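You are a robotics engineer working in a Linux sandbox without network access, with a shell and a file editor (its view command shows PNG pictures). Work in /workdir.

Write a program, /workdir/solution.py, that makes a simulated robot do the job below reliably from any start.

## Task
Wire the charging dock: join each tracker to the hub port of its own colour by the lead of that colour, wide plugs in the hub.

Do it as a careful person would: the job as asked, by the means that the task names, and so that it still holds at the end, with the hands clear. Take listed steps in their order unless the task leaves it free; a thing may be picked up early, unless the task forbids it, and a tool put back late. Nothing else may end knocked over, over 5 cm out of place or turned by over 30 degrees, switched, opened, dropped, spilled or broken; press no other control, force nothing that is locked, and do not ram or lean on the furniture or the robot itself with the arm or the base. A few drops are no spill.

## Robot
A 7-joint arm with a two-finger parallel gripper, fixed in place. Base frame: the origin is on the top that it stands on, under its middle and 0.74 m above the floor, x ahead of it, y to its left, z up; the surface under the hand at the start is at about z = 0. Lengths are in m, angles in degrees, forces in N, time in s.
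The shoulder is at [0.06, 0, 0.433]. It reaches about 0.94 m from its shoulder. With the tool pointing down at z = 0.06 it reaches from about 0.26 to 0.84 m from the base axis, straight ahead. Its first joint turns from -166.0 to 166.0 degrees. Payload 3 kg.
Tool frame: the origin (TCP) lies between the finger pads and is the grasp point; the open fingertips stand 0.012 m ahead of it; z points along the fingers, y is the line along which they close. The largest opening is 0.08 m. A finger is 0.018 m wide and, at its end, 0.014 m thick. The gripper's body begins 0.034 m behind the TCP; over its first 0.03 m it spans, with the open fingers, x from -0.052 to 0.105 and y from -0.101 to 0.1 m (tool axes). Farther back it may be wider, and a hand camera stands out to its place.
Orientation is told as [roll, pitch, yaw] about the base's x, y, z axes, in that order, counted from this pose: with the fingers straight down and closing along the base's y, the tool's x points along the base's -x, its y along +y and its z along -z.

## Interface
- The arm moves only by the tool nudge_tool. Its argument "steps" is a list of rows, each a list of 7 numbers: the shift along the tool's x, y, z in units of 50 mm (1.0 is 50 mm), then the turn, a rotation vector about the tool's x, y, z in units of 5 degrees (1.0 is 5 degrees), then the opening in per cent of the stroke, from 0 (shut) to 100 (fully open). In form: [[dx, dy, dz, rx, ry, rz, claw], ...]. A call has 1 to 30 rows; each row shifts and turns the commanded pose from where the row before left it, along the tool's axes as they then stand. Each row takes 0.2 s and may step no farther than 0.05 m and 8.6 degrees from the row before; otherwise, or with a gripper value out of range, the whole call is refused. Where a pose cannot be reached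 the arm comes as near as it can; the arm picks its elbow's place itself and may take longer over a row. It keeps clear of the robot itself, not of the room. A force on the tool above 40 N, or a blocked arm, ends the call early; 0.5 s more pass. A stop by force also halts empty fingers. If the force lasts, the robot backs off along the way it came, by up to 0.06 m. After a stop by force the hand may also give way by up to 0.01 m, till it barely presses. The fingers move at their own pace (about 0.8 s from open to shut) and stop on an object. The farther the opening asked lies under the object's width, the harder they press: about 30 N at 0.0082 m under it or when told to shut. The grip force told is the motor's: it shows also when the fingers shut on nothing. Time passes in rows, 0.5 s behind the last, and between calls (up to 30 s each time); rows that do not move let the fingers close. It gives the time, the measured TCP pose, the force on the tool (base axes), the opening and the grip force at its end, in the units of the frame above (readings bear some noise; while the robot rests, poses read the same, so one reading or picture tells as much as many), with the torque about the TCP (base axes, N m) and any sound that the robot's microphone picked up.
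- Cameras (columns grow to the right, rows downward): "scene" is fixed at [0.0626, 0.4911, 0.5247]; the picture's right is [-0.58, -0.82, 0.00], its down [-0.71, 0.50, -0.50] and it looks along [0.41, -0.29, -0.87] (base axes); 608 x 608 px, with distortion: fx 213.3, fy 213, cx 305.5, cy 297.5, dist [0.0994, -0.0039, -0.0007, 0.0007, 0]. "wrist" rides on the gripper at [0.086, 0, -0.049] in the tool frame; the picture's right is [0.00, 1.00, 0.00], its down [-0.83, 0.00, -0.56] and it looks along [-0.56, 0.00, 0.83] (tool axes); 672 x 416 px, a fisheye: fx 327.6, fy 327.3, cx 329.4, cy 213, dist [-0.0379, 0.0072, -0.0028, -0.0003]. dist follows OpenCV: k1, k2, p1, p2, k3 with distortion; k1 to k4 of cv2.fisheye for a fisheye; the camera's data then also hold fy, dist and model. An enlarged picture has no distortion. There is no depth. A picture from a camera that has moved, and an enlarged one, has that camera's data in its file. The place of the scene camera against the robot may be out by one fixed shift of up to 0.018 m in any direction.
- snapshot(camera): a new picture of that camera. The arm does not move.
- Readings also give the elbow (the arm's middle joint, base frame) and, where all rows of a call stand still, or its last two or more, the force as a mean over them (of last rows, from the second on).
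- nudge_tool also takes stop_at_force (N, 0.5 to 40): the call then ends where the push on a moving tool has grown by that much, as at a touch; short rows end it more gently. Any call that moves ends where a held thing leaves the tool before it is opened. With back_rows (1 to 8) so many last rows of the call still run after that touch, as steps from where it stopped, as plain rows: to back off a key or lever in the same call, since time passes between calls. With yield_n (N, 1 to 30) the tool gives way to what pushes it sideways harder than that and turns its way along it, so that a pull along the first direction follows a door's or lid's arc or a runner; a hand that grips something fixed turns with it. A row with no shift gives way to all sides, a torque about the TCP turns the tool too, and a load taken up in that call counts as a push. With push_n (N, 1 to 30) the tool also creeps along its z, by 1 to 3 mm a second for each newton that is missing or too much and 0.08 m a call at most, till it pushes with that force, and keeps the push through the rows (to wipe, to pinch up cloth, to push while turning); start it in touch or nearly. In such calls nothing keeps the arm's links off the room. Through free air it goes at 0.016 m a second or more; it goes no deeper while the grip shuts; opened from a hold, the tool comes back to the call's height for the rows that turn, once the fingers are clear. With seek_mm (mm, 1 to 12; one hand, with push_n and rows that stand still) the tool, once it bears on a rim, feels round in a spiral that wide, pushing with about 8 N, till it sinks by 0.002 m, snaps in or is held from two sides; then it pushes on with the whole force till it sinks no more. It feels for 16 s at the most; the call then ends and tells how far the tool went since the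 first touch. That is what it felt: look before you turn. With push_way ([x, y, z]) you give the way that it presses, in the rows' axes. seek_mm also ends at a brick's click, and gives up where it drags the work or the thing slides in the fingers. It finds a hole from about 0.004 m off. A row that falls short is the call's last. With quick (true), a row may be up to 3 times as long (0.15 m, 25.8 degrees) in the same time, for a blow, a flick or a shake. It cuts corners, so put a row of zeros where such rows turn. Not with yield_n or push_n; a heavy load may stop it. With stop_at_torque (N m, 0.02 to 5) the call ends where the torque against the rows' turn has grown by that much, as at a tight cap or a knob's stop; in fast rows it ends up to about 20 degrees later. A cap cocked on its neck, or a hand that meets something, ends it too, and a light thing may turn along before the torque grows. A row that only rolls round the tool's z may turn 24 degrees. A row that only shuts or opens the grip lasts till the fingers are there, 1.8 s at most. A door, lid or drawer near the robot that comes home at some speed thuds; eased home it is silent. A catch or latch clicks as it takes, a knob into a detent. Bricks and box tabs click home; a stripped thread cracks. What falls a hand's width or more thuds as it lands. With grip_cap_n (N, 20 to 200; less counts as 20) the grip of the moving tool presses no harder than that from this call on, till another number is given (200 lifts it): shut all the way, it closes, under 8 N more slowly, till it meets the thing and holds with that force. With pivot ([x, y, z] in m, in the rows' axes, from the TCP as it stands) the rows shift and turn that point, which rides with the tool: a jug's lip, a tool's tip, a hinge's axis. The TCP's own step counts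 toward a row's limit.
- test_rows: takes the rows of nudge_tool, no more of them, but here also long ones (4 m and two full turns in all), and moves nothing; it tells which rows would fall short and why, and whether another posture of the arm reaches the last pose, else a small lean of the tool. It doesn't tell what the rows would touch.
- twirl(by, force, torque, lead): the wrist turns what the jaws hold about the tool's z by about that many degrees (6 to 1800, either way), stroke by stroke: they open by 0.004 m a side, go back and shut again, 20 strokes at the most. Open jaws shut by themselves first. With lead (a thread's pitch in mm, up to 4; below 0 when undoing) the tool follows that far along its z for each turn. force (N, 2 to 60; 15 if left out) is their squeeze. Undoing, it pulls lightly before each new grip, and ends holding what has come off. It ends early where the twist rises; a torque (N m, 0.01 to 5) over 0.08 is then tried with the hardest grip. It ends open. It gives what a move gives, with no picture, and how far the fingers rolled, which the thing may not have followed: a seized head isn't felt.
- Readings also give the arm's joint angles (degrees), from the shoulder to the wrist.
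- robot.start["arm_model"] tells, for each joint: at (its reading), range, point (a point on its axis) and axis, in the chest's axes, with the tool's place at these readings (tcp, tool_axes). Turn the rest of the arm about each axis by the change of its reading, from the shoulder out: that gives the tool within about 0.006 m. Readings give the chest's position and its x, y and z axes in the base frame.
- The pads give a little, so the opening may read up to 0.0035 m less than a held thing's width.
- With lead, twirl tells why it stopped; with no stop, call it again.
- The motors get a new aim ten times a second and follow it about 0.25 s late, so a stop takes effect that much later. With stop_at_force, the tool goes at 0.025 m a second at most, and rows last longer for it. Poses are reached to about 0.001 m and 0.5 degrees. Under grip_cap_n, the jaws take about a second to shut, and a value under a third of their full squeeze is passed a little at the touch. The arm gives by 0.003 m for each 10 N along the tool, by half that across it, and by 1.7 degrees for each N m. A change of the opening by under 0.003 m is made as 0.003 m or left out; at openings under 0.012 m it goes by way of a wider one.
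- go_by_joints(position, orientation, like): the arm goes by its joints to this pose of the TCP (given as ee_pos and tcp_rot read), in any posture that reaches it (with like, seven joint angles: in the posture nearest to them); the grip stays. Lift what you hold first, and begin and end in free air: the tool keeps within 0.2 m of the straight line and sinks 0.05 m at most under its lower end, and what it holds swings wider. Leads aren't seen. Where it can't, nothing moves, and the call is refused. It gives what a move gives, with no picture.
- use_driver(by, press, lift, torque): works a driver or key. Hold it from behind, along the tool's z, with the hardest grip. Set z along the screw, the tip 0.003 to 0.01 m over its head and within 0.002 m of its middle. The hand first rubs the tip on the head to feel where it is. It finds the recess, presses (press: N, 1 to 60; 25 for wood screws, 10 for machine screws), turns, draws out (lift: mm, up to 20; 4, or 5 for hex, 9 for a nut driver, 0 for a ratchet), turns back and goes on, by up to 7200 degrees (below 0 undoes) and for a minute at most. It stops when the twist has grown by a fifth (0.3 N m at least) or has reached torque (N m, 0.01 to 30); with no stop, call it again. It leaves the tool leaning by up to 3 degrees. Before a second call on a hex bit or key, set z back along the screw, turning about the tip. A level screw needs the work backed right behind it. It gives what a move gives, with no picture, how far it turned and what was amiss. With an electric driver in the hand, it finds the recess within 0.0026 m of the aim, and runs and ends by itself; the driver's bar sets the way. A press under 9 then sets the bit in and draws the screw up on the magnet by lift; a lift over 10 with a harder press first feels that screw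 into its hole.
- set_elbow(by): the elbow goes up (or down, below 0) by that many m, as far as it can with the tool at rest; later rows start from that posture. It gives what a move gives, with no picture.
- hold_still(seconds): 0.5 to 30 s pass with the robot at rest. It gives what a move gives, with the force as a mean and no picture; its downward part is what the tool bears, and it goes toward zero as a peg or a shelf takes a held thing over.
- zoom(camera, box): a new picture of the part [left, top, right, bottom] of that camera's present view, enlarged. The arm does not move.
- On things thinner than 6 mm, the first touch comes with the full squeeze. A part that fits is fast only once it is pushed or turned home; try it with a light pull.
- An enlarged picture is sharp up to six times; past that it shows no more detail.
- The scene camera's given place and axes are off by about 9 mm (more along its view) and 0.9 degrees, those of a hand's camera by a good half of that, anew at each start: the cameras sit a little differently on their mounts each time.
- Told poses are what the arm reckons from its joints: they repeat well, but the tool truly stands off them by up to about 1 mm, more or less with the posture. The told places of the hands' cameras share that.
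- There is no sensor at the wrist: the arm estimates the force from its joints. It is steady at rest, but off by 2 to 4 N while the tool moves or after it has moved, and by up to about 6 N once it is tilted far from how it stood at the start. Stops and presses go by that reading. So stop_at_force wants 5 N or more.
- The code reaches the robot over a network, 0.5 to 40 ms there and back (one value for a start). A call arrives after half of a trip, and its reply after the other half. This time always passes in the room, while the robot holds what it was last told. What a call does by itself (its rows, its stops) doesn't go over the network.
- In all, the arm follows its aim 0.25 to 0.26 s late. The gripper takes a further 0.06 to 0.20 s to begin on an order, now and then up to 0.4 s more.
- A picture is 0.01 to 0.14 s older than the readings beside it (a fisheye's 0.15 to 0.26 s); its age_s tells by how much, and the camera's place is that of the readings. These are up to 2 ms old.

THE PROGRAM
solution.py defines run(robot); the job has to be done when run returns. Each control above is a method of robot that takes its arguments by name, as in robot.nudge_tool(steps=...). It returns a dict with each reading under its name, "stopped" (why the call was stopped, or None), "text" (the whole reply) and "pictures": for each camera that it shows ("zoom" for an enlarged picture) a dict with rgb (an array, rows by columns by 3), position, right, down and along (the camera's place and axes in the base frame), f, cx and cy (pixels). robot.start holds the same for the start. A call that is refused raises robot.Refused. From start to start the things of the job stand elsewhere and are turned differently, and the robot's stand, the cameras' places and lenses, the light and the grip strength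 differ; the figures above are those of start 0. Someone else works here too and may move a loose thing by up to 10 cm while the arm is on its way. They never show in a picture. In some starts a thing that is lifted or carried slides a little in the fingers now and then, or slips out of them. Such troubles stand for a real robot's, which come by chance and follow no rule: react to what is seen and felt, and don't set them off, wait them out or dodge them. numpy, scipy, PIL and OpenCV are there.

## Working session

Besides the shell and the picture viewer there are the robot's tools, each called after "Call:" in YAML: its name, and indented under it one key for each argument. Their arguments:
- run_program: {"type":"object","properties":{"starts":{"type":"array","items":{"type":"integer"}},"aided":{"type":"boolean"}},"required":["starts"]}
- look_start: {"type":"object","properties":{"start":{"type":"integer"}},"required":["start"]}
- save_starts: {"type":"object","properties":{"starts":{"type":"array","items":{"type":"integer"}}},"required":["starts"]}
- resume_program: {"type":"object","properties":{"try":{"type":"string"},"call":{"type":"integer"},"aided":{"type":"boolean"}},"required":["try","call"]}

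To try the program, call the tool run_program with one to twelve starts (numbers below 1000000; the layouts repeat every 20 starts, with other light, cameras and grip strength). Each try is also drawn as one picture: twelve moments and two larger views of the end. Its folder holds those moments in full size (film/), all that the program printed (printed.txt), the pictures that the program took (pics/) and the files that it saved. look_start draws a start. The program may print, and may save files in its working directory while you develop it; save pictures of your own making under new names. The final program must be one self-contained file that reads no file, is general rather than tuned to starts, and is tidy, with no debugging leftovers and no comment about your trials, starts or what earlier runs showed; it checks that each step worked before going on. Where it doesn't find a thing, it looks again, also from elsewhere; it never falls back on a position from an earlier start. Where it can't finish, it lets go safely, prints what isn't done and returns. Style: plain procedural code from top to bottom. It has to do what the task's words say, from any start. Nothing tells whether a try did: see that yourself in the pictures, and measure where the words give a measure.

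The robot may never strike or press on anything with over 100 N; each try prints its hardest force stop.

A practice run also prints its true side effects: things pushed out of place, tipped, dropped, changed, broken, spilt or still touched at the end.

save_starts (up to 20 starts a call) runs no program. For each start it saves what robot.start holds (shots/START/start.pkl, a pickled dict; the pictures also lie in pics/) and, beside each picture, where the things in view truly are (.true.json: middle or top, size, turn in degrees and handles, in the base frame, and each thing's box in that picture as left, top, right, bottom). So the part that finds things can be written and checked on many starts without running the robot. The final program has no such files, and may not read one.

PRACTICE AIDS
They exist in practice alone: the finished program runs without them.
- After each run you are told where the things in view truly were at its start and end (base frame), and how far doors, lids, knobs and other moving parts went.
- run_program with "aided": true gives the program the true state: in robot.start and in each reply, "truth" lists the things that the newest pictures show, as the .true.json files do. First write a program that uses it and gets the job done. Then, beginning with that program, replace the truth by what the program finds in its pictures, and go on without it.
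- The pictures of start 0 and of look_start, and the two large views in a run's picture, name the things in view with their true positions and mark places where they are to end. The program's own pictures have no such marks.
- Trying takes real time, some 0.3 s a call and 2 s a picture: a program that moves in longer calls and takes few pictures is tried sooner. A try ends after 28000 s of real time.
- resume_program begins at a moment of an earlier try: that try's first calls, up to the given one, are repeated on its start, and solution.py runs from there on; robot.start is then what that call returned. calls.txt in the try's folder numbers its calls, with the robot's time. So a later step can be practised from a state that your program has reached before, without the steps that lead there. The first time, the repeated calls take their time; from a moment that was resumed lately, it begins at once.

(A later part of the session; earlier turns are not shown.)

```bash
cd /workdir; cat src/f_grip.py
```

```text
# ---------------------------------------------------------------- choosing a grip

def hand_points(tip, axes, opening):
    """With the fingertips' middle at tip: the lowest corners of the hand, its camera and its fingers, with a little to spare."""
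    body = [(x * side, y, z) for x, z in ((0.007, -0.033), (0.021, -0.033), (0.0255, -0.047), (0.03, -0.06))
            for side in (-1, 1) for y in np.linspace(-0.104, 0.104, 27)]
    camera = [(x, y, z) for x, z in ((0.07, -0.056), (0.099, -0.038), (0.108, -0.055)) for y in (-0.024, 0, 0.024)]
    fingers = [(x, side * (opening / 2 + y), z) for x in (-0.01, 0, 0.01) for side in (-1, 1)
               for y, z in ((0, FINGERTIP), (0.007, FINGERTIP), (0.0155, FINGERTIP), (0.021, -0.012))]
    return np.array(body + camera + fingers) @ axes.T + tcp_of(tip, axes)


def hand_clear(arm, bench, tip, axes, opening):
    """Whether the fingertips can come straight down to this place past the dock, the seated plugs and the robot's plate."""
    points = hand_points(tip, axes, opening)
    x, y, z = points.T
    hit = (np.abs(x) < 0.305) & (((y < 0.001) & (z < HUB_TOP + 0.001)) | ((y < 0.007) & (z < 0.008)))
    for port in bench["seated"]:
        half = np.where(y < SEATED_Y - SHOULDER, BODY[port[1]][0] / 2, 0.004)
        hit |= (np.abs(x - bench["ports"][port]) < half + 0.0005) & (y < 0.038) & (z < PORT_Z + 0.006)
    return not (hit | (points @ arm["frame"].T + arm["origin"] < PLATE_CORNER).all(1)).any()


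def beyond_the_dock(tip, axes):
    """How far the hand reaches out low past the ends of the dock, where other things stand."""
    x, _, z = hand_points(tip, axes, 0.02).T
    return max(0.0, np.abs(x[z < 0.12]).max(initial=0) - 0.38)


def clutter_round(view, evidence, bench, plug, far_end, cord):
    """What lies and hangs round a plug and its cord: places on the bench with their weights, and places in the air.

    Far_end holds the places of its own lead's other end, where that is plugged in."""
    colour, frame = plug["colour"], plug_frames(plug["pose"])
    places = np.stack(np.meshgrid(plug["pose"][0] + np.arange(-80, 81) * 0.002, np.arange(135) * 0.002), -1)
    half = BODY[plug["kind"]][0] / 2 + 0.002
    weights, in_air = np.zeros(places.shape[:2]), np.zeros(places.shape[:2], bool)
    for name in COLOURS:
        layer = cord_layer(view, evidence, name, cord if name == colour else ())
        if name in (colour, "white"):
            hide(view, layer, box_corners((SHOULDER - 0.002 if name == colour else 0.011, 0.025), (-half, half), (-0.004, 0.004)) @ frame + plug["pose"][:3])
        if name == colour:
            hide(view, layer, box_corners((-0.026, SHOULDER), (-0.0055, 0.0055), (-0.002, 0.002)) @ frame + plug["pose"][:3])
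        low, high = (in_picture(view, pixels) & (sample(layer, pixels) > 0.55) for pixels in (project(view, level(places)) for level in (lying, hanging)))
        tied = len(seats(bench, name))
        if tied:
            in_air |= high & (places[..., 1] < 0.11)
            low &= (places[..., 1] > 0.075) | (tied == 1 and name != colour)
        weights = np.maximum(weights, low * (TIED if tied else LOOSE))
    for other in bench["plugs"]:
        if port_of(other) != port_of(plug):
            along, across = np.moveaxis((places - other["pose"][:2]) @ plug_frames(other["pose"])[:2, :2].T, -1, 0)
            weights[(np.abs(along - 0.003) < 0.019) & (np.abs(across) < BODY[other["kind"]][0] / 2)] = THICK
    known = [np.c_[np.full(40, bench["ports"][port]), np.linspace(0.005, 0.05, 40)] for port in bench["seated"]]
    return places[weights > 0], weights[weights > 0], np.vstack([places[in_air]] + known + 4 * [far_end[:, :2]])


def grip_options(plug, cord, directions, seen):
    """Ways to take a plug: by its body or collar for the port, or anywhere on it or its cord to move it on the bench.

    With a run-in the fingers land that much nearer the tip and sweep back, pushing leads off the plug, which may slide along.
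    A plug that stands on its edge is taken for the port by rolling it flat to one side."""
    middle, yaw = plug["pose"][:3], plug["pose"][3]
    width = BODY["on edge" if plug["on edge"] else plug["kind"]][0]
    holds = [("body", min(toe, 0.005 if run_in else 1) - 0.009 * np.cos(np.radians(tilt)), tilt, turn, run_in, price)
             for tilt, toe, price in ((14, 0.008, 0), (7, 0.008, 0.1), (14, 0.003, 0.3), (25, 0.009, 0.05), (35, 0.009, 0.3))
             for turn in range(-30, 31, 10) for run_in in (0, 0.014, 0.024, 0.034)]
    holds += [("collar", COLLAR_HOLD - abs(turn) / 8000, 7, turn, run_in, 0.5 + abs(turn) / 40)
              for turn in (-8, 0, 8) for run_in in (-0.002, 0.012, 0.024, 0.036, 0.048)]
    if plug["on edge"]:
        holds = []
    holds += [("any", place, tilt, turn + reverse, 0, 3 + reverse / 180 + abs(place) * 15 + tilt / 100)
              for place in (-0.024, -0.012, 0, 0.01, 0.02) for tilt in (7, 30) for turn in range(-45, 46, 15) for reverse in (0, 180)]
    options = []
    for hold, place, tilt, turn, run_in, price in holds if plug["score"] else ():
        askew = np.radians(abs((turn + 90) % 180 - 90))
        foremost = place + run_in + 0.009 + width / 2 * np.sin(askew)
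        opening = (width if foremost > SHOULDER - 0.002 else 0.006) / np.cos(askew) + 0.022 * np.tan(askew) + 0.0065
        options.append({"hold": hold, "place": place, "tilt": tilt, "yaw": yaw + np.radians(turn), "opening": opening,
                        "tip": middle + heading(yaw) * place, "run-in": heading(yaw) * run_in, "cord": 0.0,
                        "price": price + 4 * askew ** 2 + (0.2 + 8 * run_in if run_in > 0 else 0)})
    for index, tilt, turn in itertools.product(range(4, len(cord) - 2), (7, 20), (0, -0.4, 0.4)):
        if seen[index - 1:index + 2].all() and cord[index][1] < 0.232:
            used, facing = index * CORD_STEP + plug.get("hidden cord", 0), directions[index] + np.pi + turn
            options.append({"hold": "cord", "tilt": tilt, "yaw": facing + np.pi * (used > STIFF_CORD and np.sin(facing) > 0),
                            "opening": 0.0125 + 0.015 * abs(turn), "tip": cord[index], "run-in": np.zeros(3), "cord": used,
                            "stretch": cord[index - 2:index + 3], "price": 3.3 + 0.06 * index + abs(turn) + tilt / 100})
    for side, (tilt, place) in itertools.product((-1, 1), ((2, -0.001), (9, 0), (16, 0.001))) if plug["on edge"] else ():
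        gap, aside = BODY[plug["kind"]][0] + 0.0015, side * np.cross(UP, heading(yaw))
        options.append({"hold": "rolling", "place": place, "tilt": tilt, "roll": 16 * side, "yaw": yaw, "opening": gap,
                        "tip": middle + place * heading(yaw) - (gap / 2 + 0.001) * aside, "run-in": np.zeros(3), "cord": 0.0,
                        "draw": 1.1 * gap * aside, "price": 0.4 + tilt / 20})
    return options


def finger_zones(places, grips, margin):
    """For each grip and place, where the fingers land: whether it is between them, under one, or swept by the run-in."""
    yaws, openings = (np.array([[grip[key]] for grip in grips]) for key in ("yaw", "opening"))
    tips, run_ins = (np.array([grip[key] for grip in grips]) for key in ("tip", "run-in"))
    dx, dy = np.moveaxis(places - (tips + run_ins)[:, None, :2], -1, 0)
    ahead = dx * np.cos(yaws) + dy * np.sin(yaws)
    out = np.abs(dy * np.cos(yaws) - dx * np.sin(yaws)) - openings / 2
    level_with = (ahead > -0.012) & (ahead < 0.009 + margin)
    swept = (out < 0.0155) & (ahead <= -0.012) & (ahead > -0.012 - np.linalg.norm(run_ins, axis=1, keepdims=True))
    return level_with & (out < margin), level_with & (out >= margin) & (out < 0.0155), swept


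def by_price(grips, low, weights, in_air):
    """The grips in the order of their price, to which is added what their fingers would catch, tread on or sweep."""
    between, under, swept = finger_zones(low, grips, 0.001)
    prices = (between + under * np.where(weights == THICK, 1, 0.06 / weights) + 0.05 * swept) @ weights
    between, under, swept = finger_zones(in_air, grips, 0.003)
    prices += TIED * between.sum(1) + (under + swept / 3) @ np.interp(in_air[:, 1], (0.07, 0.11), (0.18, 0.06))
    return sorted((dict(grip, price=grip["price"] + price) for grip, price in zip(grips, prices)), key=lambda grip: grip["price"])


def carry_axes(grip):
    """The tool's axes with the held plug level and pointing into the ports. The pads set a body square, but not a collar."""
    return tool_axes(WAY, grip["tilt"], grip["roll"] if grip["hold"] == "collar" else 0)


def seated_tip(bench, plug, grip):
    """Where the fingertips are with the plug home in its port."""
    return np.array([bench["ports"][port_of(plug)], SEATED_Y - grip["place"], PORT_Z - plug["pose"][2] + grip["tip"][2]])


def fitted_in(arm, bench, plug, option):
    """The option as a grip, with the least roll that lifts the hand's near end over the dock. None where there is no room."""
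    if option["hold"] == "rolling":
        grip = dict(option, axes=tool_axes(heading(option["yaw"]), option["tilt"], option["roll"]))
        room = all(hand_clear(arm, bench, tip, grip["axes"], grip["opening"]) and not beyond_the_dock(tip, grip["axes"]) and tip[1] < 0.225
                   for tip in (grip["tip"], grip["tip"] + grip["draw"]))
        seat = seated_tip(bench, plug, dict(grip, tip=plug["pose"][:3]))
        return grip if room and hand_clear(arm, bench, seat, carry_axes(grip), BODY[plug["kind"]][0]) else None
    side = -np.sign(np.cos(option["yaw"]))
    thin = option["hold"] in ("cord", "collar") or option["opening"] < 0.014 or option["place"] < SHOULDER
    for roll in (0, 3) if thin else (0, 4, 8, 11):
        height = 0.009 * np.sin(np.radians(option["tilt"])) + (option["opening"] / 2 + 0.014) * np.sin(np.radians(roll))
        if roll and height > (0.003 if thin else 0.0075):
            break
        grip = dict(option, tip=above(option["tip"], height), roll=side * roll,
                    axes=tool_axes(heading(option["yaw"]), option["tilt"], side * roll))
        if all(hand_clear(arm, bench, grip["tip"] + share * grip["run-in"], grip["axes"], grip["opening"]) for share in (0, 1)):
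            grip["price"] += 0.03 * roll + 15 * beyond_the_dock(grip["tip"], grip["axes"]) + 60 * max(grip["tip"][1] - 0.235, 0)
            if grip["hold"] in ("any", "cord"):
                return grip
            held = BODY[plug["kind"]][0] if grip["hold"] == "body" else 0.005
            seat = seated_tip(bench, plug, grip)
            grip["price"] += 0.3 * (not hand_clear(arm, bench, seat, tool_axes(WAY, grip["tilt"] - 5), held))
            return grip if hand_clear(arm, bench, seat, carry_axes(grip), held) else None
    return None


def slack(bench, colour, place, used):
    """How much cord is to spare between a seated plug of that colour, if any, and a place that much cord from the other plug."""
    return min((CORD_LENGTH - 0.07 - used - np.hypot(place[0] - x, place[1] - 0.067) for x in seats(bench, colour)), default=1.0)


def crowding(bench, colour, places):
    """How much the other leads and plugs would be in the way of a plug of that colour at each of these places."""
    crowd = cv2.blur(np.max([layer * (0.4 if name == colour else 1) for name, layer in bench["map"].items()], 0), (46, 56))
    others = [name for name in COLOURS if name != colour]
    strung = [name for name in others if len(seats(bench, name)) == 2 or name in (bench["waiting"] or ())]
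    return [30 * sample(crowd, (np.array([[x, y + 0.005]]) - MAP_CORNER) / MAP_CELL)[0]
            + sum(covering(bench, name, (x, y)) for name in strung) + sum(4 * in_bight(bench, name, (x, y)) for name in others)
            + sum(3 * np.exp(-(np.linalg.norm(other["pose"][:2] - (x, y)) / 0.035) ** 2) for other in bench["plugs"])
            for x, y in places]


def drags(bench, plug, grip):
    """Shifts of a gripped cord that drag its plug over the bench, first those that leave it clearest of the other leads."""
    middle, start = lying(plug["pose"][:3]), lying(grip["tip"])
    shifts = [length * spin(turn * UP) @ unit(start - middle) for length in (0.03, 0.05, 0.07) for turn in np.arange(-3, 4) * 0.4]
    ends = [start + shift for shift in shifts if 0.05 < (start + shift)[1] < 0.235]
    places = [(end - np.linalg.norm(start - middle) * unit(end - middle))[:2] for end in ends]
    return [ends[index] - start for index in np.argsort(crowding(bench, plug["colour"], places))]


def haul(bench, plug, grip):
    """The shifts of a gripped cord that lift its plug back over the bench's edge and lay it down, as a short drag would slide back."""
    x = np.clip((seats(bench, plug["colour"]) + [grip["tip"][0]])[0], -0.2, 0.2)
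    places = (above(grip["tip"], 0.04), (x, 0.14, 0.17), (x - 0.12 * np.sign(x), 0.14, 0.03))
    return [place - grip["tip"] for place in places]


def way_out(arm, bench, plug, grip, clutter):
    """The shifts that draw a gripped plug out from under the dock's face and whatever lies or hangs over it ahead of the fingers.

    The fingers rise before the long part, so as to pass over the cords behind them."""
    middle, way = plug["pose"][:3], heading(plug["pose"][3])
    if grip["cord"] > STIFF_CORD and middle[1] > BENCH_EDGE:
        return haul(bench, plug, grip)
    along, across = ((clutter - middle[:2]) @ plug_frames(plug["pose"])[:2, :2].T).T
    over = along[(np.abs(across) < 0.011) & (along > (grip["tip"] - middle) @ way) & (along < 0.025)]
    under = max(0.005 - middle[1] - TIP[plug["kind"]] * way[1], 0.0)
    first = [0.001 * UP - under * WAY] if under else []
    if grip["hold"] == "cord":
        lift, back = (0.02 if grip["cord"] > STIFF_CORD else 0.04) * UP, 0.06 * unit(lying(grip["tip"]) - middle)
    elif len(over) > 2:
        lift, back = 0.012 * UP - under * WAY, -way * min(0.03 - over.min(), 0.06)
    else:
        return first
    least = min(slack(bench, plug["colour"], grip["tip"], grip["cord"]), 0)
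    for shift in drags(bench, plug, grip) if grip["cord"] > STIFF_CORD else (back, 0.7 * back - 0.015 * WAY, 0.5 * back, -0.025 * WAY):
        if slack(bench, plug["colour"], grip["tip"] + shift, grip["cord"]) > least \
                and all(hand_clear(arm, bench, grip["tip"] + lift + share * shift, grip["axes"], 0.016) for share in (0.5, 1)):
            return first + [lift, lift + shift]
    return first


def follow_arch(arm, bench, plug, grip, view):
    """A cord may arch over other leads. A second picture, from aside, tells how high it passes, and the grip is moved there."""
    aside = unit(np.cross(UP, grip["stretch"][-1] - grip["stretch"][0]))
    x, y, _ = grip["tip"] + 0.045 * aside * np.sign((grip["tip"] - view["centre"]) @ aside)
    other, evidence = look_down(arm, bench, x, np.clip(y, 0.06, 0.19), 0.21, 330)
    soft = cv2.GaussianBlur(evidence["cords"][plug["colour"]], (0, 0), 0.0008 * other["focal"] / other["centre"][2])
    stretches = np.array([on_level(view, project(view, grip["stretch"]), z) for z in np.arange(0.002, 0.05, 0.002)])
    scores = sample(soft, project(other, stretches)).mean(1)
    best = np.argmax(scores - 4 * stretches[:, 0, 2])
    print("arch", round(scores[best], 2), ((stretches[best, 2] - grip["tip"]) * 1000).round())  #dbg
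    if scores[best] > 0.4:
        grip["tip"] = above(stretches[best, 2], max(grip["tip"][2], stretches[best, 2, 2] - 0.011))


def likeness(grip, old):
    """What it adds to the price of a grip that the old one did no good."""
    if grip["hold"] != old["hold"]:
        return 0
    telling = "roll" if grip["hold"] == "rolling" else "tilt"
    return 1 + (grip[telling] == old[telling])


def plan_grip(arm, bench, plug, view, evidence):
    """The cheapest grip that the hand has room for and the arm can reach. Holds that missed cost more, and chance brings in others."""
    port, far_end = port_of(plug), np.zeros((0, 3))
    if mate_of(port) in bench["seated"]:
        places, _, seen = follow_cord(view, evidence, plug["colour"], home_pose(bench, mate_of(port)), hanging, 0.09)
        far_end = places[seen]
    cord = follow_cord(view, evidence, plug["colour"], plug["pose"], lying, 0.17, far_end)
    low, weights, in_air = clutter_round(view, evidence, bench, plug, far_end, cord[0])
    yaw = plug["pose"][3]  #dbg
    grips = [grip for grip in (fitted_in(arm, bench, plug, option) for option in grip_options(plug, *cord)) if grip]
    for grip, chance in zip(grips, np.random.default_rng(bench["tries"][port]).random(len(grips))):
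        grip["price"] += 0.3 * max(bench["tries"][port] - 2, 0) * chance
        grip["price"] += sum(likeness(grip, old) for old in bench["missed"][port] if old)
    refused = []
    for grip in by_price(grips, low, weights, in_air) if grips else ():
        if grip["price"] > 12 + bench["tries"][port] or any(angle_between(grip["axes"], axes) < 4 for axes in refused):
            continue
        pos = tcp_of(grip["tip"], grip["axes"])
        poses = [(above(pos), grip["axes"]), (pos, grip["axes"]), (above(pos), grip["axes"])]
        if grip["hold"] not in ("any", "cord"):
            home = tcp_of(seated_tip(bench, plug, grip), carry_axes(grip))
            poses += [(above(home - 0.04 * WAY), carry_axes(grip)), (home, carry_axes(grip))]
        if in_reach(arm, *poses):
            grip["way out"] = way_out(arm, bench, plug, grip, np.vstack([low, in_air]))
            print("grip", grip["hold"], "at %d tilt %d turn %d roll %d open %d" % (-grip["cord"] * 1000 or grip["place"] * 1000, grip["tilt"], (np.degrees(grip["yaw"] - yaw) + 180) % 360 - 180, grip["roll"], grip["opening"] * 1000), "run-in %d" % (grip["run-in"] @ heading(yaw) * 1000), "out", (grip["way out"][-1][:2] * 1000).round() if grip["way out"] else "[0. 0.]", "price %.2f" % grip["price"], "refused", len(refused))  #dbg
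            return grip
        refused.append(grip["axes"])
    return None
```

```bash
cd /workdir; cat src/d_plugs.py; cat dev/harness.py; cat dev/tr.sh dev/mont.py
```

```text
# ---------------------------------------------------------------- seeing plugs

def plug_frames(poses):
    """For poses (x, y, z, yaw) of a plug's body, or in the hand (x, y, z, yaw, pitch, roll): its axes ahead, aside and up, as rows."""
    turns = Rotation.from_euler("ZYX", poses[..., 3:] * (1, -1, 1) if poses.shape[-1] == 6 else poses[..., 3:] * (1, 0, 0))
    return np.swapaxes(turns.as_matrix(), -1, -2)


@functools.lru_cache(maxsize=None)
def plug_outline(width, thickness):
    """Points on the outline of a plug's body and collar, for each side that it is seen from, and their normals."""
    half, top = width / 2, thickness / 2 - 0.0008
    points = np.zeros((3, 3, 32, 3))
    for ahead, aside in itertools.product((-1, 0, 1), repeat=2):
        marks = []
        for side in (-1, 1):
            level = -top if side == aside else top
            marks += [(a, side * half, level) for a in np.linspace(-0.011, 0.011, 7)]
            marks += [(a, side * (0.0034 + (a - SHOULDER) / 9), 0) for a in (-0.016, -0.018, -0.020)]
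            marks += [(SHOULDER, side * (half - b), -top if ahead < 0 else top) for b in (0.0014, 0.0018, 0.0022)]
            marks += [(-SHOULDER, side * b * half, 0.0005 if ahead > 0 else top) for b in (0.15, 0.4, 0.6)]
        points[ahead + 1, aside + 1] = marks
    normals = [normal for side in (-1, 1) for normal in [(0, side, 0)] * 10 + [(-1, 0, 0)] * 3 + [(1, 0, 0)] * 3]
    return points, np.array(normals, float)


def plug_scores(view, evidence, outline, poses, gap):
    """How well the picture shows a plug at each pose, up to 1, by probes that gap inside and outside its outline."""
    frames = plug_frames(poses)
    toward = np.einsum("nij,nj->ni", frames, unit(view["centre"] - poses[:, :3]))
    facing = (toward[:, :2] > 0.1).astype(int) - (toward[:, :2] < -0.1) + 1
    points, normals = outline[0][facing[:, 0], facing[:, 1]], outline[1]
    probes = np.concatenate([points - normals * gap, points + normals * gap], 1)
    inner, outer = np.split(sample(evidence, project(view, probes @ frames + poses[:, None, :3])), 2, 1)
    return np.tanh(1.5 * np.maximum(inner - outer, -0.2)).mean(1) / np.tanh(1.5)


def softened(view, evidence, point, blur):
    """The part of the evidence round a point, blurred by that length, with the view that belongs to it."""
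    scale = view["focal"] / ((point - view["centre"]) @ view["axes"][:, 2])
    shrink = max(1.0, blur * scale / 2)
    half = int(0.04 * scale / shrink)
    corner = project(view, point) - half * shrink
    part = cv2.warpAffine(evidence, np.c_[np.eye(2) * shrink, corner], (2 * half, 2 * half),
                          flags=cv2.INTER_LINEAR | cv2.WARP_INVERSE_MAP, borderMode=cv2.BORDER_REPLICATE)
    part_view = dict(view, focal=view["focal"] / shrink, cx=(view["cx"] - corner[0]) / shrink, cy=(view["cy"] - corner[1]) / shrink)
    return part_view, cv2.GaussianBlur(part, (0, 0), max(0.3, blur * scale / shrink))


def narrow_down(ranked, middle, spread, stages, count):
    """A random search in a shrinking cloud. For each stage, ranked(stage, guesses) puts the best guesses first."""
    random = np.random.default_rng(0)
    for stage in stages:
        best = ranked(stage, random.multivariate_normal(middle, spread, count, method="eigh"))[:count // 10]
        middle, spread = best.mean(0), 0.3 * spread + np.cov(best.T)
    return middle


def fit_plug(view, evidence, outline, first, play):
    """The best pose near the first one, where play tells the likely error in x, y and yaw: (score, pose)."""
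    steps = np.diag(np.insert(play, 2, 0))[[0, 1, 3]]
    soft = {gap: softened(view, evidence, first[:3], 0.5 * gap) for gap in (0.0012, 0.0006)}

    def ranked(gap, guesses):
        return guesses[np.argsort(-plug_scores(*soft[gap], outline, first + guesses @ steps, gap))]

    pose = first + narrow_down(ranked, np.zeros(3), np.eye(3), np.repeat(list(soft), 2), 150) @ steps
    return float(plug_scores(view, evidence, outline, pose[None], 0.0008)[0]), pose


def lead_evidence(view, distance):
    """For each colour a picture that is 0 on the bench and about 1 on a lead of that colour at that distance."""
    scale = view["focal"] / distance
    image = cv2.GaussianBlur(balanced(view["rgb"]), (0, 0), 0.7)
    hue, strength = hue_and_strength(image)
    strength = np.maximum(strength - 0.08, 0)
    near = np.ones((int(0.0015 * scale) | 1,) * 2, np.uint8)
    coloured = strength / np.maximum(cv2.dilate(strength, near), 0.25)
    evidence = {name: coloured * near_hue(hue, name) for name in HUES}
    light = np.log(image.min(2) + 8)
    size = max(8, int(len(light) / scale / 0.002))
    small, taken = (cv2.resize(a, (size, size), interpolation=cv2.INTER_AREA) for a in (light, coloured))
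    bench = np.maximum(cv2.morphologyEx(small + 9 * (taken > 0.1).astype(np.float32), cv2.MORPH_OPEN, np.ones((13, 13), np.uint8)),
                       cv2.medianBlur((small * 40).astype(np.uint8), 21) / np.float32(40))
    above = np.maximum(light - cv2.resize(bench, light.shape[::-1]) - 0.03, 0) * (strength < 0.1)
    evidence["white"] = above / np.maximum(cv2.dilate(above, near), 0.13)
    evidence["light"] = light / 0.2
    return evidence


def white_cords(light, coloured, scale):
    """A picture that is about 1 on thin bright lines with darker, colourless bench on both sides."""
    shrink = min(1.0, 1 / (0.0006 * scale))
    small, taken = (cv2.resize(a, None, fx=shrink, fy=shrink, interpolation=cv2.INTER_AREA) for a in (light, coloured))
    taken = 5 * np.clip(taken * 6 - 1, 0, 1)
    y, x = np.mgrid[-14:15, -14:15] / (scale * shrink)
    ridge = np.zeros_like(small)
    for angle in np.arange(10) * np.pi / 10:
        along, across = x * np.cos(angle) + y * np.sin(angle), y * np.cos(angle) - x * np.sin(angle)
        strips = [np.exp(-(along / 0.003) ** 2 - ((across - offset) / 0.0006) ** 2) for offset in (0, -0.0034, 0.0034)]
        middle, left, right = (cv2.filter2D(small + sign * taken, -1, strip / strip.sum()) for strip, sign in zip(strips, (-1, 1, 1)))
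        ridge = np.maximum(ridge, middle - np.maximum(left, right))
    return np.minimum(cv2.resize(ridge, light.shape[::-1]) / 0.675, 1)


def hide(view, image, corners):
    """Blank the part of a picture that a convex body with these corners covers."""
    pixels = np.clip(project(view, np.asarray(corners)), -8000, 8000).astype(np.int32)
    cv2.fillConvexPoly(image, cv2.convexHull(pixels), 0)


def box_corners(xs, ys, zs):
    return np.array(list(itertools.product(xs, ys, zs)), float)


def bench_evidence(view):
    """The evidence of a picture from above. Its layer clear is 0 where the dock or the hand hides the bench.

    Under cords it has a layer for each colour that leaves out the bench's pale patches, and with them the white plugs."""
    evidence = lead_evidence(view, view["centre"][2])
    clear = np.ones_like(evidence["light"])
    hide(view, clear, box_corners((-0.30, 0.30), (-0.2, 0.0005), (0, HUB_TOP)))
    hide(view, clear, box_corners((-0.05, 0.011), (-0.11, 0.11), (-0.03, 0.013)) @ view["tool_axes"].T + view["tool"])
    cords = {name: evidence[name] * clear for name in HUES}
    cords["white"] = clear * white_cords(evidence["light"], np.max([evidence[name] for name in HUES], 0), view["focal"] / view["centre"][2])
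    return dict(evidence, clear=clear, cords=cords)


def cord_behind(view, layer, poses):
    """For each pose of a plug, how well the layer shows a cord right behind its collar, up to 1."""
    probes = np.array([[(COLLAR_END - back, aside, 0) for aside in np.arange(-4, 5) * 0.001] for back in (0.006, 0.010, 0.014)])
    return sample(layer, project(view, probes @ plug_frames(poses)[:, None] + poses[:, None, None, :3])).max(2).mean(1)


def find_plugs(view, evidence, colour, seats):
    """The loose plugs that the evidence of one colour shows; seats are the places of this colour's seated plugs.

    A pale patch of the bench may pass for a white plug, and a white plug's bright tip for its collar, but neither has a cord."""
    loose = evidence[colour] * evidence["clear"]
    for x in seats:
        hide(view, loose, box_corners((x - 0.009, x + 0.009), (0, 0.032), (0.030, 0.038)))
    scale = view["focal"] / view["centre"][2]
    solid = (cv2.GaussianBlur(loose, (0, 0), 0.0006 * scale) > 0.5).astype(np.uint8)
    depth = cv2.distanceTransform(solid, cv2.DIST_L2, 3) / scale
    turns, shifts = (g.ravel() for g in np.meshgrid(np.radians(np.arange(0, 360, 10)), np.arange(-3, 4) * 0.003))
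    thinner = 0.0004 + 1.2 / scale if colour == "white" else -0.0004
    found = []
    for _ in range(30 if colour == "white" else 5):
        row, column = np.unravel_index(depth.argmax(), depth.shape)
        if depth[row, column] < 0.0034:
            break
        cv2.circle(depth, (int(column), int(row)), int(0.016 * scale), 0, -1)
        point = on_level(view, [column, row], 0.007)
        poses = np.c_[point[:2] + shifts[:, None] * np.c_[np.cos(turns), np.sin(turns)], 0 * turns + LYING_Z, turns]
        soft = softened(view, loose, point, 0.001)
        corded = 0.25 * cord_behind(view, evidence["cords"][colour], poses) if colour == "white" else 0
        fits = {}
        for shape, (width, thickness) in BODY.items():
            outline = plug_outline(round(width - thinner, 4), thickness)
            scores = plug_scores(*soft, outline, poses, 0.002)
            best = np.argmax(scores + corded)
            fits[shape] = (0.0, None)
            if scores[best] > 0.4:
                fits[shape] = fit_plug(view, loose, outline, poses[best], (0.0015, 0.0015, 0.08))
        shape = max(fits, key=lambda name: fits[name][0])
        score, pose = fits[shape]
        if score > 0.4 and (colour != "white" or score > 0.68 or follow_cord(view, evidence, colour, pose, lying, 0.03)[2].sum() > 3):
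            found.append({"colour": colour, "score": score, "pose": pose, "on edge": shape == "on edge",
                          "wideness": -0.05 if shape == "on edge" else fits["wide"][0] - fits["narrow"][0]})
    return found


def hanging(places):
    """The places, each at the height at which a cord from a seated plug would pass it."""
    return np.concatenate([places[..., :2], np.interp(places[..., 1:2], (0.045, 0.09, 0.16), (PORT_Z, 0.025, 0.005))], -1)


def lying(places):
    return np.concatenate([places[..., :2], np.full_like(places[..., :1], 0.004)], -1)


def cord_layer(view, evidence, colour, without):
    """The evidence of one colour's cord, blanked along these places."""
    layer = evidence["cords"][colour].copy()
    for place in without:
        hide(view, layer, place + box_corners((-0.0035, 0.0035), (-0.0035, 0.0035), (0,)))
    return layer


def follow_cord(view, evidence, colour, pose, level, length, without=(), gap=0.04):
    """Trace the cord of a plug at this pose, up to a longer gap than that: its places, its directions, and where it is seen."""
    soft = cv2.GaussianBlur(cord_layer(view, evidence, colour, without), (0, 0), 0.001 * view["focal"] / view["centre"][2])
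    rear = pose[:3] + COLLAR_END * heading(pose[3])
    start = on_level(view, project(view, rear), level(rear)[2])
    bends = np.linspace(-0.24, 0.24, 7)
    paths, scores = np.array([[[start[0], start[1], pose[3] + np.pi, 1.0]]]), np.zeros(1)
    for _ in range(int(length / CORD_STEP)):
        angles = (paths[:, -1, 2:3] + bends).ravel()
        places = np.repeat(paths[:, -1, :2], len(bends), 0) + CORD_STEP * np.c_[np.cos(angles), np.sin(angles)]
        pixels = project(view, level(places))
        in_view = in_picture(view, pixels) & (sample(evidence["clear"], pixels) > 0.5)
        seen = sample(soft, pixels) * in_view
        totals = (scores[:, None] - 3 * bends ** 2).ravel() + np.where(in_view, np.minimum(1.5 * seen, 0.8), 0.4 * (places[:, 1] > 0.01))
        order = np.argsort(-totals)
        unlike = np.unique(np.round(np.c_[places / 0.0015, angles / 0.08])[order], axis=0, return_index=True)[1]
        kept = order[np.sort(unlike)[:400]]
        paths, scores = np.concatenate([paths[kept // len(bends)], np.c_[places, angles, seen][kept, None]], 1), totals[kept]
    shown = np.flatnonzero(paths[0, :, 3] > 0.45)
    path = paths[0, :shown[np.argmax(np.diff(shown, append=np.inf) > gap / CORD_STEP)] + 1]
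    return level(path[:, :2]), path[:, 2], path[:, 3] > 0.45


import pickle as _pickle, time as _time
_inner = run
np.set_printoptions(suppress=True, linewidth=200, legacy='1.25')
LOG = []
class _Spy:
    def __init__(s, robot):
        s._r = robot; s.start = robot.start; s.Refused = robot.Refused; s.n = 0; s.truth = {}
        s.f = open('log.pkl', 'wb'); _pickle.dump(('start', {}, robot.start), s.f); s.keep(robot.start)
    def keep(s, r):
        for t in r.get('truth', []) or []: s.truth[t['name']] = t
    def __getattr__(s, name):
        f = getattr(s._r, name)
        def call(**kw):
            r = f(**kw); s.n += 1; s.keep(r)
            q = dict(r); q['pictures'] = {c: {k: v for k, v in p.items() if k != 'rgb'} for c, p in r.get('pictures', {}).items()}
            _pickle.dump((name, kw, q), s.f); s.f.flush()
            if 'ee_pos' in r:
                print('  #%d' % s.n, r['t'], r['ee_pos'], r['tcp_rot'], 'F', r['force'], 'w', r['gripper_width'], r['grasp_force'], [round(j) for j in r['joint angles']], r.get('heard', ''), r['stopped'] or '', file=s.out)
            else: print('  #%d' % s.n, name, kw if name != 'test_rows' else r['text'], file=s.out)
            s.out.flush()
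            return r
        return call
def run(robot):
    import builtins
    spy = _Spy(robot); spy.out = open('trace.txt', 'w'); plain = builtins.print
    def both(*a, **k):
        if 'file' in k: return plain(*a, **k)
        plain(*a, file=spy.out); spy.out.flush()
        if str(a[0]).startswith(('Not', 'All')): plain(*a)
    globals()['print'] = both
    t0 = _time.time()
    try: _inner(spy)
    finally: plain('real s', round(_time.time() - t0), 'cpu', round(_time.process_time(), 1))
#!/bin/bash
awk '/^  #/{n=$1; next} {print n, $0}' $1/trace.txt | cut -c1-${2:-175}
import sys; sys.path.insert(0,'dev')
from load import *
run=sys.argv[1]; L=load(run)
ims=[]
for a in sys.argv[2:]:
    n=int(a)
    while not any('file' in p for p in L[n][2].get('pictures',{}).values()) or L[n][0] not in('zoom','snapshot'): n+=1
    p=list(L[n][2]['pictures'].values())[0]
    im=cv2.imread(p['file']); s=600/im.shape[0]; im=cv2.resize(im,(600,600),interpolation=cv2.INTER_AREA)
    cv2.putText(im,'#%d'%n,(5,22),0,0.8,(0,0,255),2); ims.append(im)
c=min(3,len(ims))
while len(ims)%c: ims.append(0*ims[0])
cv2.imwrite('/tmp/m.png',np.vstack([np.hstack(ims[i:i+c]) for i in range(0,len(ims),c)]))
```

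```bash
cd /workdir; dev/tr.sh runs/035_start214 | sed -n 1,200p; cat dev/y2.py
```

```text
#10 calibration [-3.1  -0.98  2.25 -0.82  7.64 -1.84 14.95] [374.57 269.82   1.14   1.03] 0.29 [59, 36, 73, 180, 180]
#14 rims [0.85 0.83 0.81 0.82 0.84 0.17]
#14 calibration [-3.42 -1.34  2.49 -2.58  8.73 -0.48 12.2 ] [374.64 269.77   1.2   -0.5 ] 0.31 [55, 35, 73, 204, 204, 40, 39]
#14 discs [-0.262, 0.118, -0.19, 0.19, -0.118] [[-0.82, -0.16, 0.4, -0.44, -0.2], [0.4, 0.12, -0.83, -1.06, -0.2], [-0.0, -0.06, -0.1, -0.03, 0.17], [0.1, 0.4, -0.14, -1.17, -
#14 {('green', 'wide'): -0.058, ('red', 'wide'): -0.029, ('yellow', 'wide'): 0.0, ('white', 'wide'): 0.029, ('blue', 'wide'): 0.058, ('green', 'narrow'): -0.262, ('red', 'narr
#20 survey [('rw', 0.93, 195, 125, -2), ('rn', 0.86, 135, 127, -3), ('yw', 0.89, 154, 37, -5), ('yn', 0.78, 95, 42, -5), ('gw', 0.7, -10, 82, -1), ('gn', 0.7, -70, 83, 0), ('b
#22 ===== green narrow 0.98 [-68.9  81.2] 0 False -0.44
#23 grip body at 0 tilt 25 turn 0 roll 0 open 18 run-in 0 out [0. 0.] price 0.05 refused 0
#28 in hand narrow 0.66 [-0.3 -0.9  0.  -2.2  0.   0. ] 0.71 [ -0.4  -1.2   0.8  -0.9 -17.9   0.1]
#30 press True True 0.0116 [-0.3, 6.8, -0.9]
#35 seat green narrow 0.84 [ 0.4 -1.2  0.  -2.4]
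#37 ===== green wide 0.95 [-30.8  77.9] 59 False 0.38
#38 grip body at 0 tilt 14 turn 0 roll -8 open 22 run-in 0 out [0. 0.] price 0.24 refused 0
#43 in hand wide 0.59 [-0.1 -2.9  0.  49.4  0.   0. ] 0.6 [ -0.2  -2.4  -0.1  46.4 -51.9  -0.5]
#45 press False True 0.0148 [1.7, 8.1, 4.1]
#50 seat green wide 0.98 [  0.7  -0.2   0.  -36.4]
#52 ===== red narrow 0.96 [134.7 125.7] -2 False -0.48
#53 grip body at 0 tilt 14 turn 0 roll 0 open 18 run-in 0 out [0. 0.] price 0.00 refused 0
#57 put down [ 70. 170.] -17
#63 ===== yellow wide 0.96 [152.8  36.5] -5 False 0.34
#64 grip body at 0 tilt 14 turn 0 roll 0 open 22 run-in 0 out [0. 0.] price 0.00 refused 0
#68 put down [250.  60.] 0
#74 ===== yellow wide 0.95 [249.8  57.7] 17 False 0.42
#75 grip body at 0 tilt 14 turn 0 roll 0 open 22 run-in 0 out [0. 0.] price 0.00 refused 0
#81 in hand wide 0.7 [ -0.1  -2.    0.  -13.9   0.   -0.3] 0.72 [ -0.1  -1.6  -0.5 -18.4 -29.5  -0.4]
#83 press False True 0.0152 [-1.9, 13.9, -3.2]
#84 short 1.0
#87 press True True 0.004 [-1.6, 30.2, 3.5]
#92 seat yellow wide 0.8 [ 0.3 -1.8  0.   5. ]
#94 ===== yellow narrow 0.93 [88.  39.8] 46 False -0.32
#95 grip body at 0 tilt 14 turn 0 roll -11 open 18 run-in 0 out [0. 0.] price 0.33 refused 0
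#101 in hand narrow 0.62 [ 0.4 -2.2  0.  47.1  0.  -0. ] 0.63 [  0.3  -1.3  -0.8  42.8 -42.4   0.4]
#103 press False True 0.011 [0.8, 14.2, -2.4]
#104 short 2.5
#107 press True True 0.005 [1.8, 22.6, 0.4]
#112 seat yellow narrow 0.61 [ 0.  -0.8  0.   2.2]
#114 ===== blue wide 0.98 [-104.6   56.3] -11 False 0.44
#115 grip body at 0 tilt 14 turn 0 roll 0 open 22 run-in 0 out [0. 0.] price 0.00 refused 0
#128 survey [('rw', 0.93, 194, 124, 4), ('rn', 0.8, 71, 170, -19), ('bw', 0.7, -110, 47, -14), ('bn', 0.7, -163, 68, -11), ('ww', 0.7, -247, 127, 36), ('wn', 0.7, -295, 92, 36
#130 ===== blue wide 0.98 [-110.6   45.6] -13 False 0.45
#131 grip collar at -23 tilt 7 turn 0 roll 0 open 12 run-in -2 out [0. 0.] price 0.50 refused 0
#138 in hand wide 0.79 [ 0.3 -2.   0.  21.2  0.  -2.8] 0.81 [ 0.3 -2.2  0.4 21.4 -3.5 -5.1]
#138 in hand narrow 0.57 [  2.2  -1.5   0.   34.1   0.  -21.2] 0.58 [  2.2  -1.   -0.7  34.7  -7.7 -40.7]
#140 press True True 0.0048 [-0.5, 21.7, 1.9]
#145 seat blue wide 0.85 [-0.1 -1.6  0.   1.7]
#149 ===== blue narrow 0.95 [-186.1   19.7] -48 False -0.51
#150 grip body at -5 tilt 14 turn 20 roll 11 open 27 run-in 0 out [0. 0.] price 1.12 refused 0
#155 in hand narrow 0.35 [-0.3 -5.1  0.   2.2  0.  -0.1] 0.74 [  -0.4   -1.3   -3.   -30.8 -392.8   -1.1]
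#157 seek  -15.9 [0.0024, -0.0206, 0.0033]
#159 in hand narrow 0.42 [ 0.2 14.   0.  63.8  0.   0. ] 0.5 [-0.2 15.  -7.  25.3 -0.2 -0.5]
#161 seek  -13.3 [0.0009, -0.0116, 0.0089]
#163 in hand narrow 0.37 [-0.  12.4  0.   6.3  0.  -0.3] 0.5 [  0.1   9.8   9.9  17.7 -39.    0.9]
#164 put down [-155.  100.] -52
#172 ===== blue narrow 0.93 [-134.9  115. ] -39 False -0.4
#173 grip body at 0 tilt 25 turn 0 roll 0 open 18 run-in 0 out [0. 0.] price 1.05 refused 0
#178 in hand narrow 0.45 [-1.  -0.1  0.  39.3  0.   0. ] 0.52 [  -0.1   -1.     4.3   -9.9 -155.6    0.4]
#180 press False True 0.0116 [-2.0, 15.7, -0.1]
#181 short 2.3
#184 press False True 0.0052 [-0.9, 29.4, 9.9]
#189 seat blue narrow 0.85 [  0.9   3.    0.  -55.3]
#191 seat blue narrow 0.84 [  1.    3.3   0.  -50.8]
#191 ===== blue narrow proud
#197 press False False 0.0052 [0.8, 0.2, 0.8]
#201 seat blue narrow 0.85 [  0.9   0.9   0.  -24.7]
#203 seat blue narrow 0.84 [  0.5   0.5   0.  -33.9]
#203 ===== blue narrow proud
#207 take failed -0.6 0.011
#211 seat blue narrow 0.83 [  0.9   0.9   0.  -39. ]
#213 seat blue narrow 0.83 [  0.6   0.5   0.  -43.5]
#213 ===== blue narrow proud
#217 take failed -0.1 0.0
#221 seat blue narrow 0.83 [  0.2   0.8   0.  -30.6]
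#223 seat blue narrow 0.84 [  0.5   0.7   0.  -34.9]
#223 ===== blue narrow proud
#227 take failed -0.6 0.0
#231 seat blue narrow 0.86 [  0.7   0.6   0.  -40.4]
#233 seat blue narrow 0.81 [  0.9   0.8   0.  -37.9]
#233 ===== blue narrow proud
#237 take failed 0.3 0.011
#241 seat blue narrow 0.85 [ -0.1   1.2   0.  -39.3]
#243 seat blue narrow 0.84 [  0.6   0.8   0.  -41.3]
#243 ===== blue narrow proud
#247 take failed 0.7 0.0
#251 seat blue narrow 0.86 [  1.1   0.6   0.  -37.6]
#253 seat blue narrow 0.84 [  0.6   0.8   0.  -42.8]
#253 ===== blue narrow proud
#257 take failed -0.1 0.0
#261 seat blue narrow 0.85 [  0.9   0.8   0.  -35.6]
#263 seat blue narrow 0.84 [  0.8   0.7   0.  -40.4]
#263 ===== blue narrow proud
#267 take failed -0.4 0.011
#271 seat blue narrow 0.85 [  1.2   0.9   0.  -44.6]
#273 seat blue narrow 0.85 [  1.    0.7   0.  -46.9]
#273 ===== blue narrow proud
#277 take failed 0.5 0.0
#281 seat blue narrow 0.84 [  0.8   0.8   0.  -43.2]
#283 ===== red wide 0.97 [194.5 123.7] 4 False 0.32
#284 grip collar at -23 tilt 7 turn 0 roll 0 open 12 run-in -2 out [0. 0.] price 0.50 refused 0
#291 in hand wide 0.81 [-0.3 -2.3  0.  -5.   0.   5.5] 0.81 [-0.3 -2.2 -0.  -4.7 -7.5 10. ]
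#291 in hand narrow 0.46 [  1.5  -1.9   0.    7.5   0.  -13. ] 0.55 [  1.1  -6.6   5.3   4.  129.2  -9. ]
#293 press True True 0.0048 [1.1, 19.4, -0.2]
#298 seat red wide 0.84 [ 0.4 -1.2  0.   3.2]
#302 ===== red narrow 0.95 [ 22.6 210. ] -137 False -0.5
#303 grip body at 0 tilt 14 turn 0 roll 0 open 18 run-in 0 out [0. 0.] price 0.00 refused 0
#310 in hand narrow 0.59 [-0.1 -3.   0.   0.7  0.   0.1] 0.63 [-0.2 -1.5 -1.4  5.9 28.1 -0.8]
#312 press False True 0.0116 [1.0, 13.2, -3.0]
#313 short 1.7
#316 press True True 0.0048 [0.9, 26.9, 0.0]
#321 seat red narrow 0.76 [-0.5 -0.4  0.  31. ]
#323 ===== white wide 0.79 [-246.2  127.4] 35 False 0.27
#324 grip collar at -23 tilt 7 turn 0 roll 0 open 12 run-in -2 out [0. 0.] price 0.50 refused 0
#331 in hand wide 0.77 [-0.1 -2.9  0.  -3.8  0.  -2.5] 0.79 [-0.1 -3.2  0.6 -2.8 13.4  6.2]
#331 in hand narrow 0.44 [  1.7  -2.4   0.    8.6   0.  -35.8] 0.52 [  1.5  -5.2   3.2   6.  107.1 -20.6]
#333 press True True 0.0048 [0.4, 20.7, 0.0]
#338 seat white wide 0.96 [ 1.  -2.2  0.   1.8]
#342 ===== white narrow 0.73 [-224.5  105.7] -68 False -0.21
#343 grip body at -3 tilt 14 turn 10 roll 0 open 22 run-in 14 out [0. 0.] price 4.90 refused 0
#349 in hand narrow 0.42 [-0.3 10.6  0.  23.9  0.  -0. ] 0.51 [-0.2 12.6 -2.7  9.8 27.  -0.5]
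#350 put down [-140.   80.] -34
#356 ===== white narrow 0.95 [-132.6   90.2] -34 False -0.33
#357 grip collar at -23 tilt 7 turn 0 roll 0 open 12 run-in -2 out [0. 0.] price 0.50 refused 0
#363 in hand narrow 0.57 [ -0.4  -2.1   0.  -10.5   0.  126.6] 0.72 [  -0.4   -1.5    0.5  -23.6 -118.8   90.8]
#365 press True True 0.005 [-1.4, 20.0, 1.6]
#370 seat white narrow 0.96 [ 0.6 -1.5  0.  -0.2]
#372 seat green narrow 0.85 [   5.     0.7    0.  -292.1]
#372 seat white narrow 0.82 [ 0.6 -1.5  0.   3.7]
#374 seat blue narrow 0.74 [-1.1  3.1  0.  35.3]
#374 seat blue wide 0.85 [-1.4 -0.4  0.  -0.3]
#374 seat green wide 0.94 [-1.   0.9  0.  10.9]
#374 seat red wide 0.81 [-0.6 -0.3  0.  -5.5]
#374 seat white wide 0.72 [ -1.1  -0.3   0.  -11.9]
#374 seat yellow wide 0.67 [ -0.9   0.7   0.  -23.9]
#376 seat red narrow 0.78 [ 0.2 -0.7  0.   9. ]
#376 seat yellow narrow 0.64 [-0.2 -1.1  0.   9.5]
#378 seat blue narrow 0.84 [  2.5   1.9   0.  -98.8]
#380 seat green narrow 0.83 [   4.8    1.     0.  -275.5]
#382 seat green narrow 0.83 [   4.7    0.9    0.  -283.8]
#382 ===== green narrow proud
#388 press False True 0.0052 [1.2, 28.5, 0.1]
#393 seat green narrow 0.82 [ -0.2  -1.6   0.  -10.5]
#395 seat green narrow 0.79 [  0.   -1.7   0.  -13.5]
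#395 seat white narrow 0.84 [ 0.7 -1.7  0.  -0.1]
#397 seat blue narrow 0.75 [-0.1  2.3  0.  34.7]
#397 seat blue wide 0.84 [-0.6 -1.5  0.  -6.8]
#397 seat green wide 0.95 [-0.3 -0.1  0.  23.7]
#397 seat red wide 0.82 [ 0.3 -1.4  0.  -6.2]
#397 seat white wide 0.76 [ -0.5  -1.4   0.  -25.1]
#397 seat yellow wide 0.69 [  0.2  -0.5   0.  -24.6]
#399 seat red narrow 0.76 [-0.2 -0.3  0.  10. ]
#399 seat yellow narrow 0.63 [-0.6 -0.6  0.  10.9]
#401 seat blue narrow 0.85 [  2.1   2.6   0.  -91.5]
#403 Not done: these plugs are not in their ports: narrow blue

PORTS={('green','wide'):-0.058,('red','wide'):-0.029,('yellow','wide'):0,('white','wide'):0.029,('blue','wide'):0.058,('green','narrow'):-0.262,('white','narrow'):-0.19,('blue','narrow'):-0.118,('red','narrow'):0.118,('yellow','narrow'):0.19}
CAL=([1.7,1.56,-2.35,4.21,-4.41,4.55,2.35],[375.16,271.01,-0.1,-1.56]); LOOSE_PORTS=[('white','wide')]
def find_ports(arm):
    m,p=(np.array(a)/1000 for a in CAL); arm['mount']=m; work_from(arm,p[:3],spin(UP*p[3])); return PORTS
_first_look=first_look
def first_look(arm,ports):
    bench=_first_look(arm,ports); bench['seated']=set(ports)-set(LOOSE_PORTS); bench['limits']={p:0.018*(p not in LOOSE_PORTS) for p in ports}; bench['plugs']=[]; bench['overlaps']=set()
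    return bench
```

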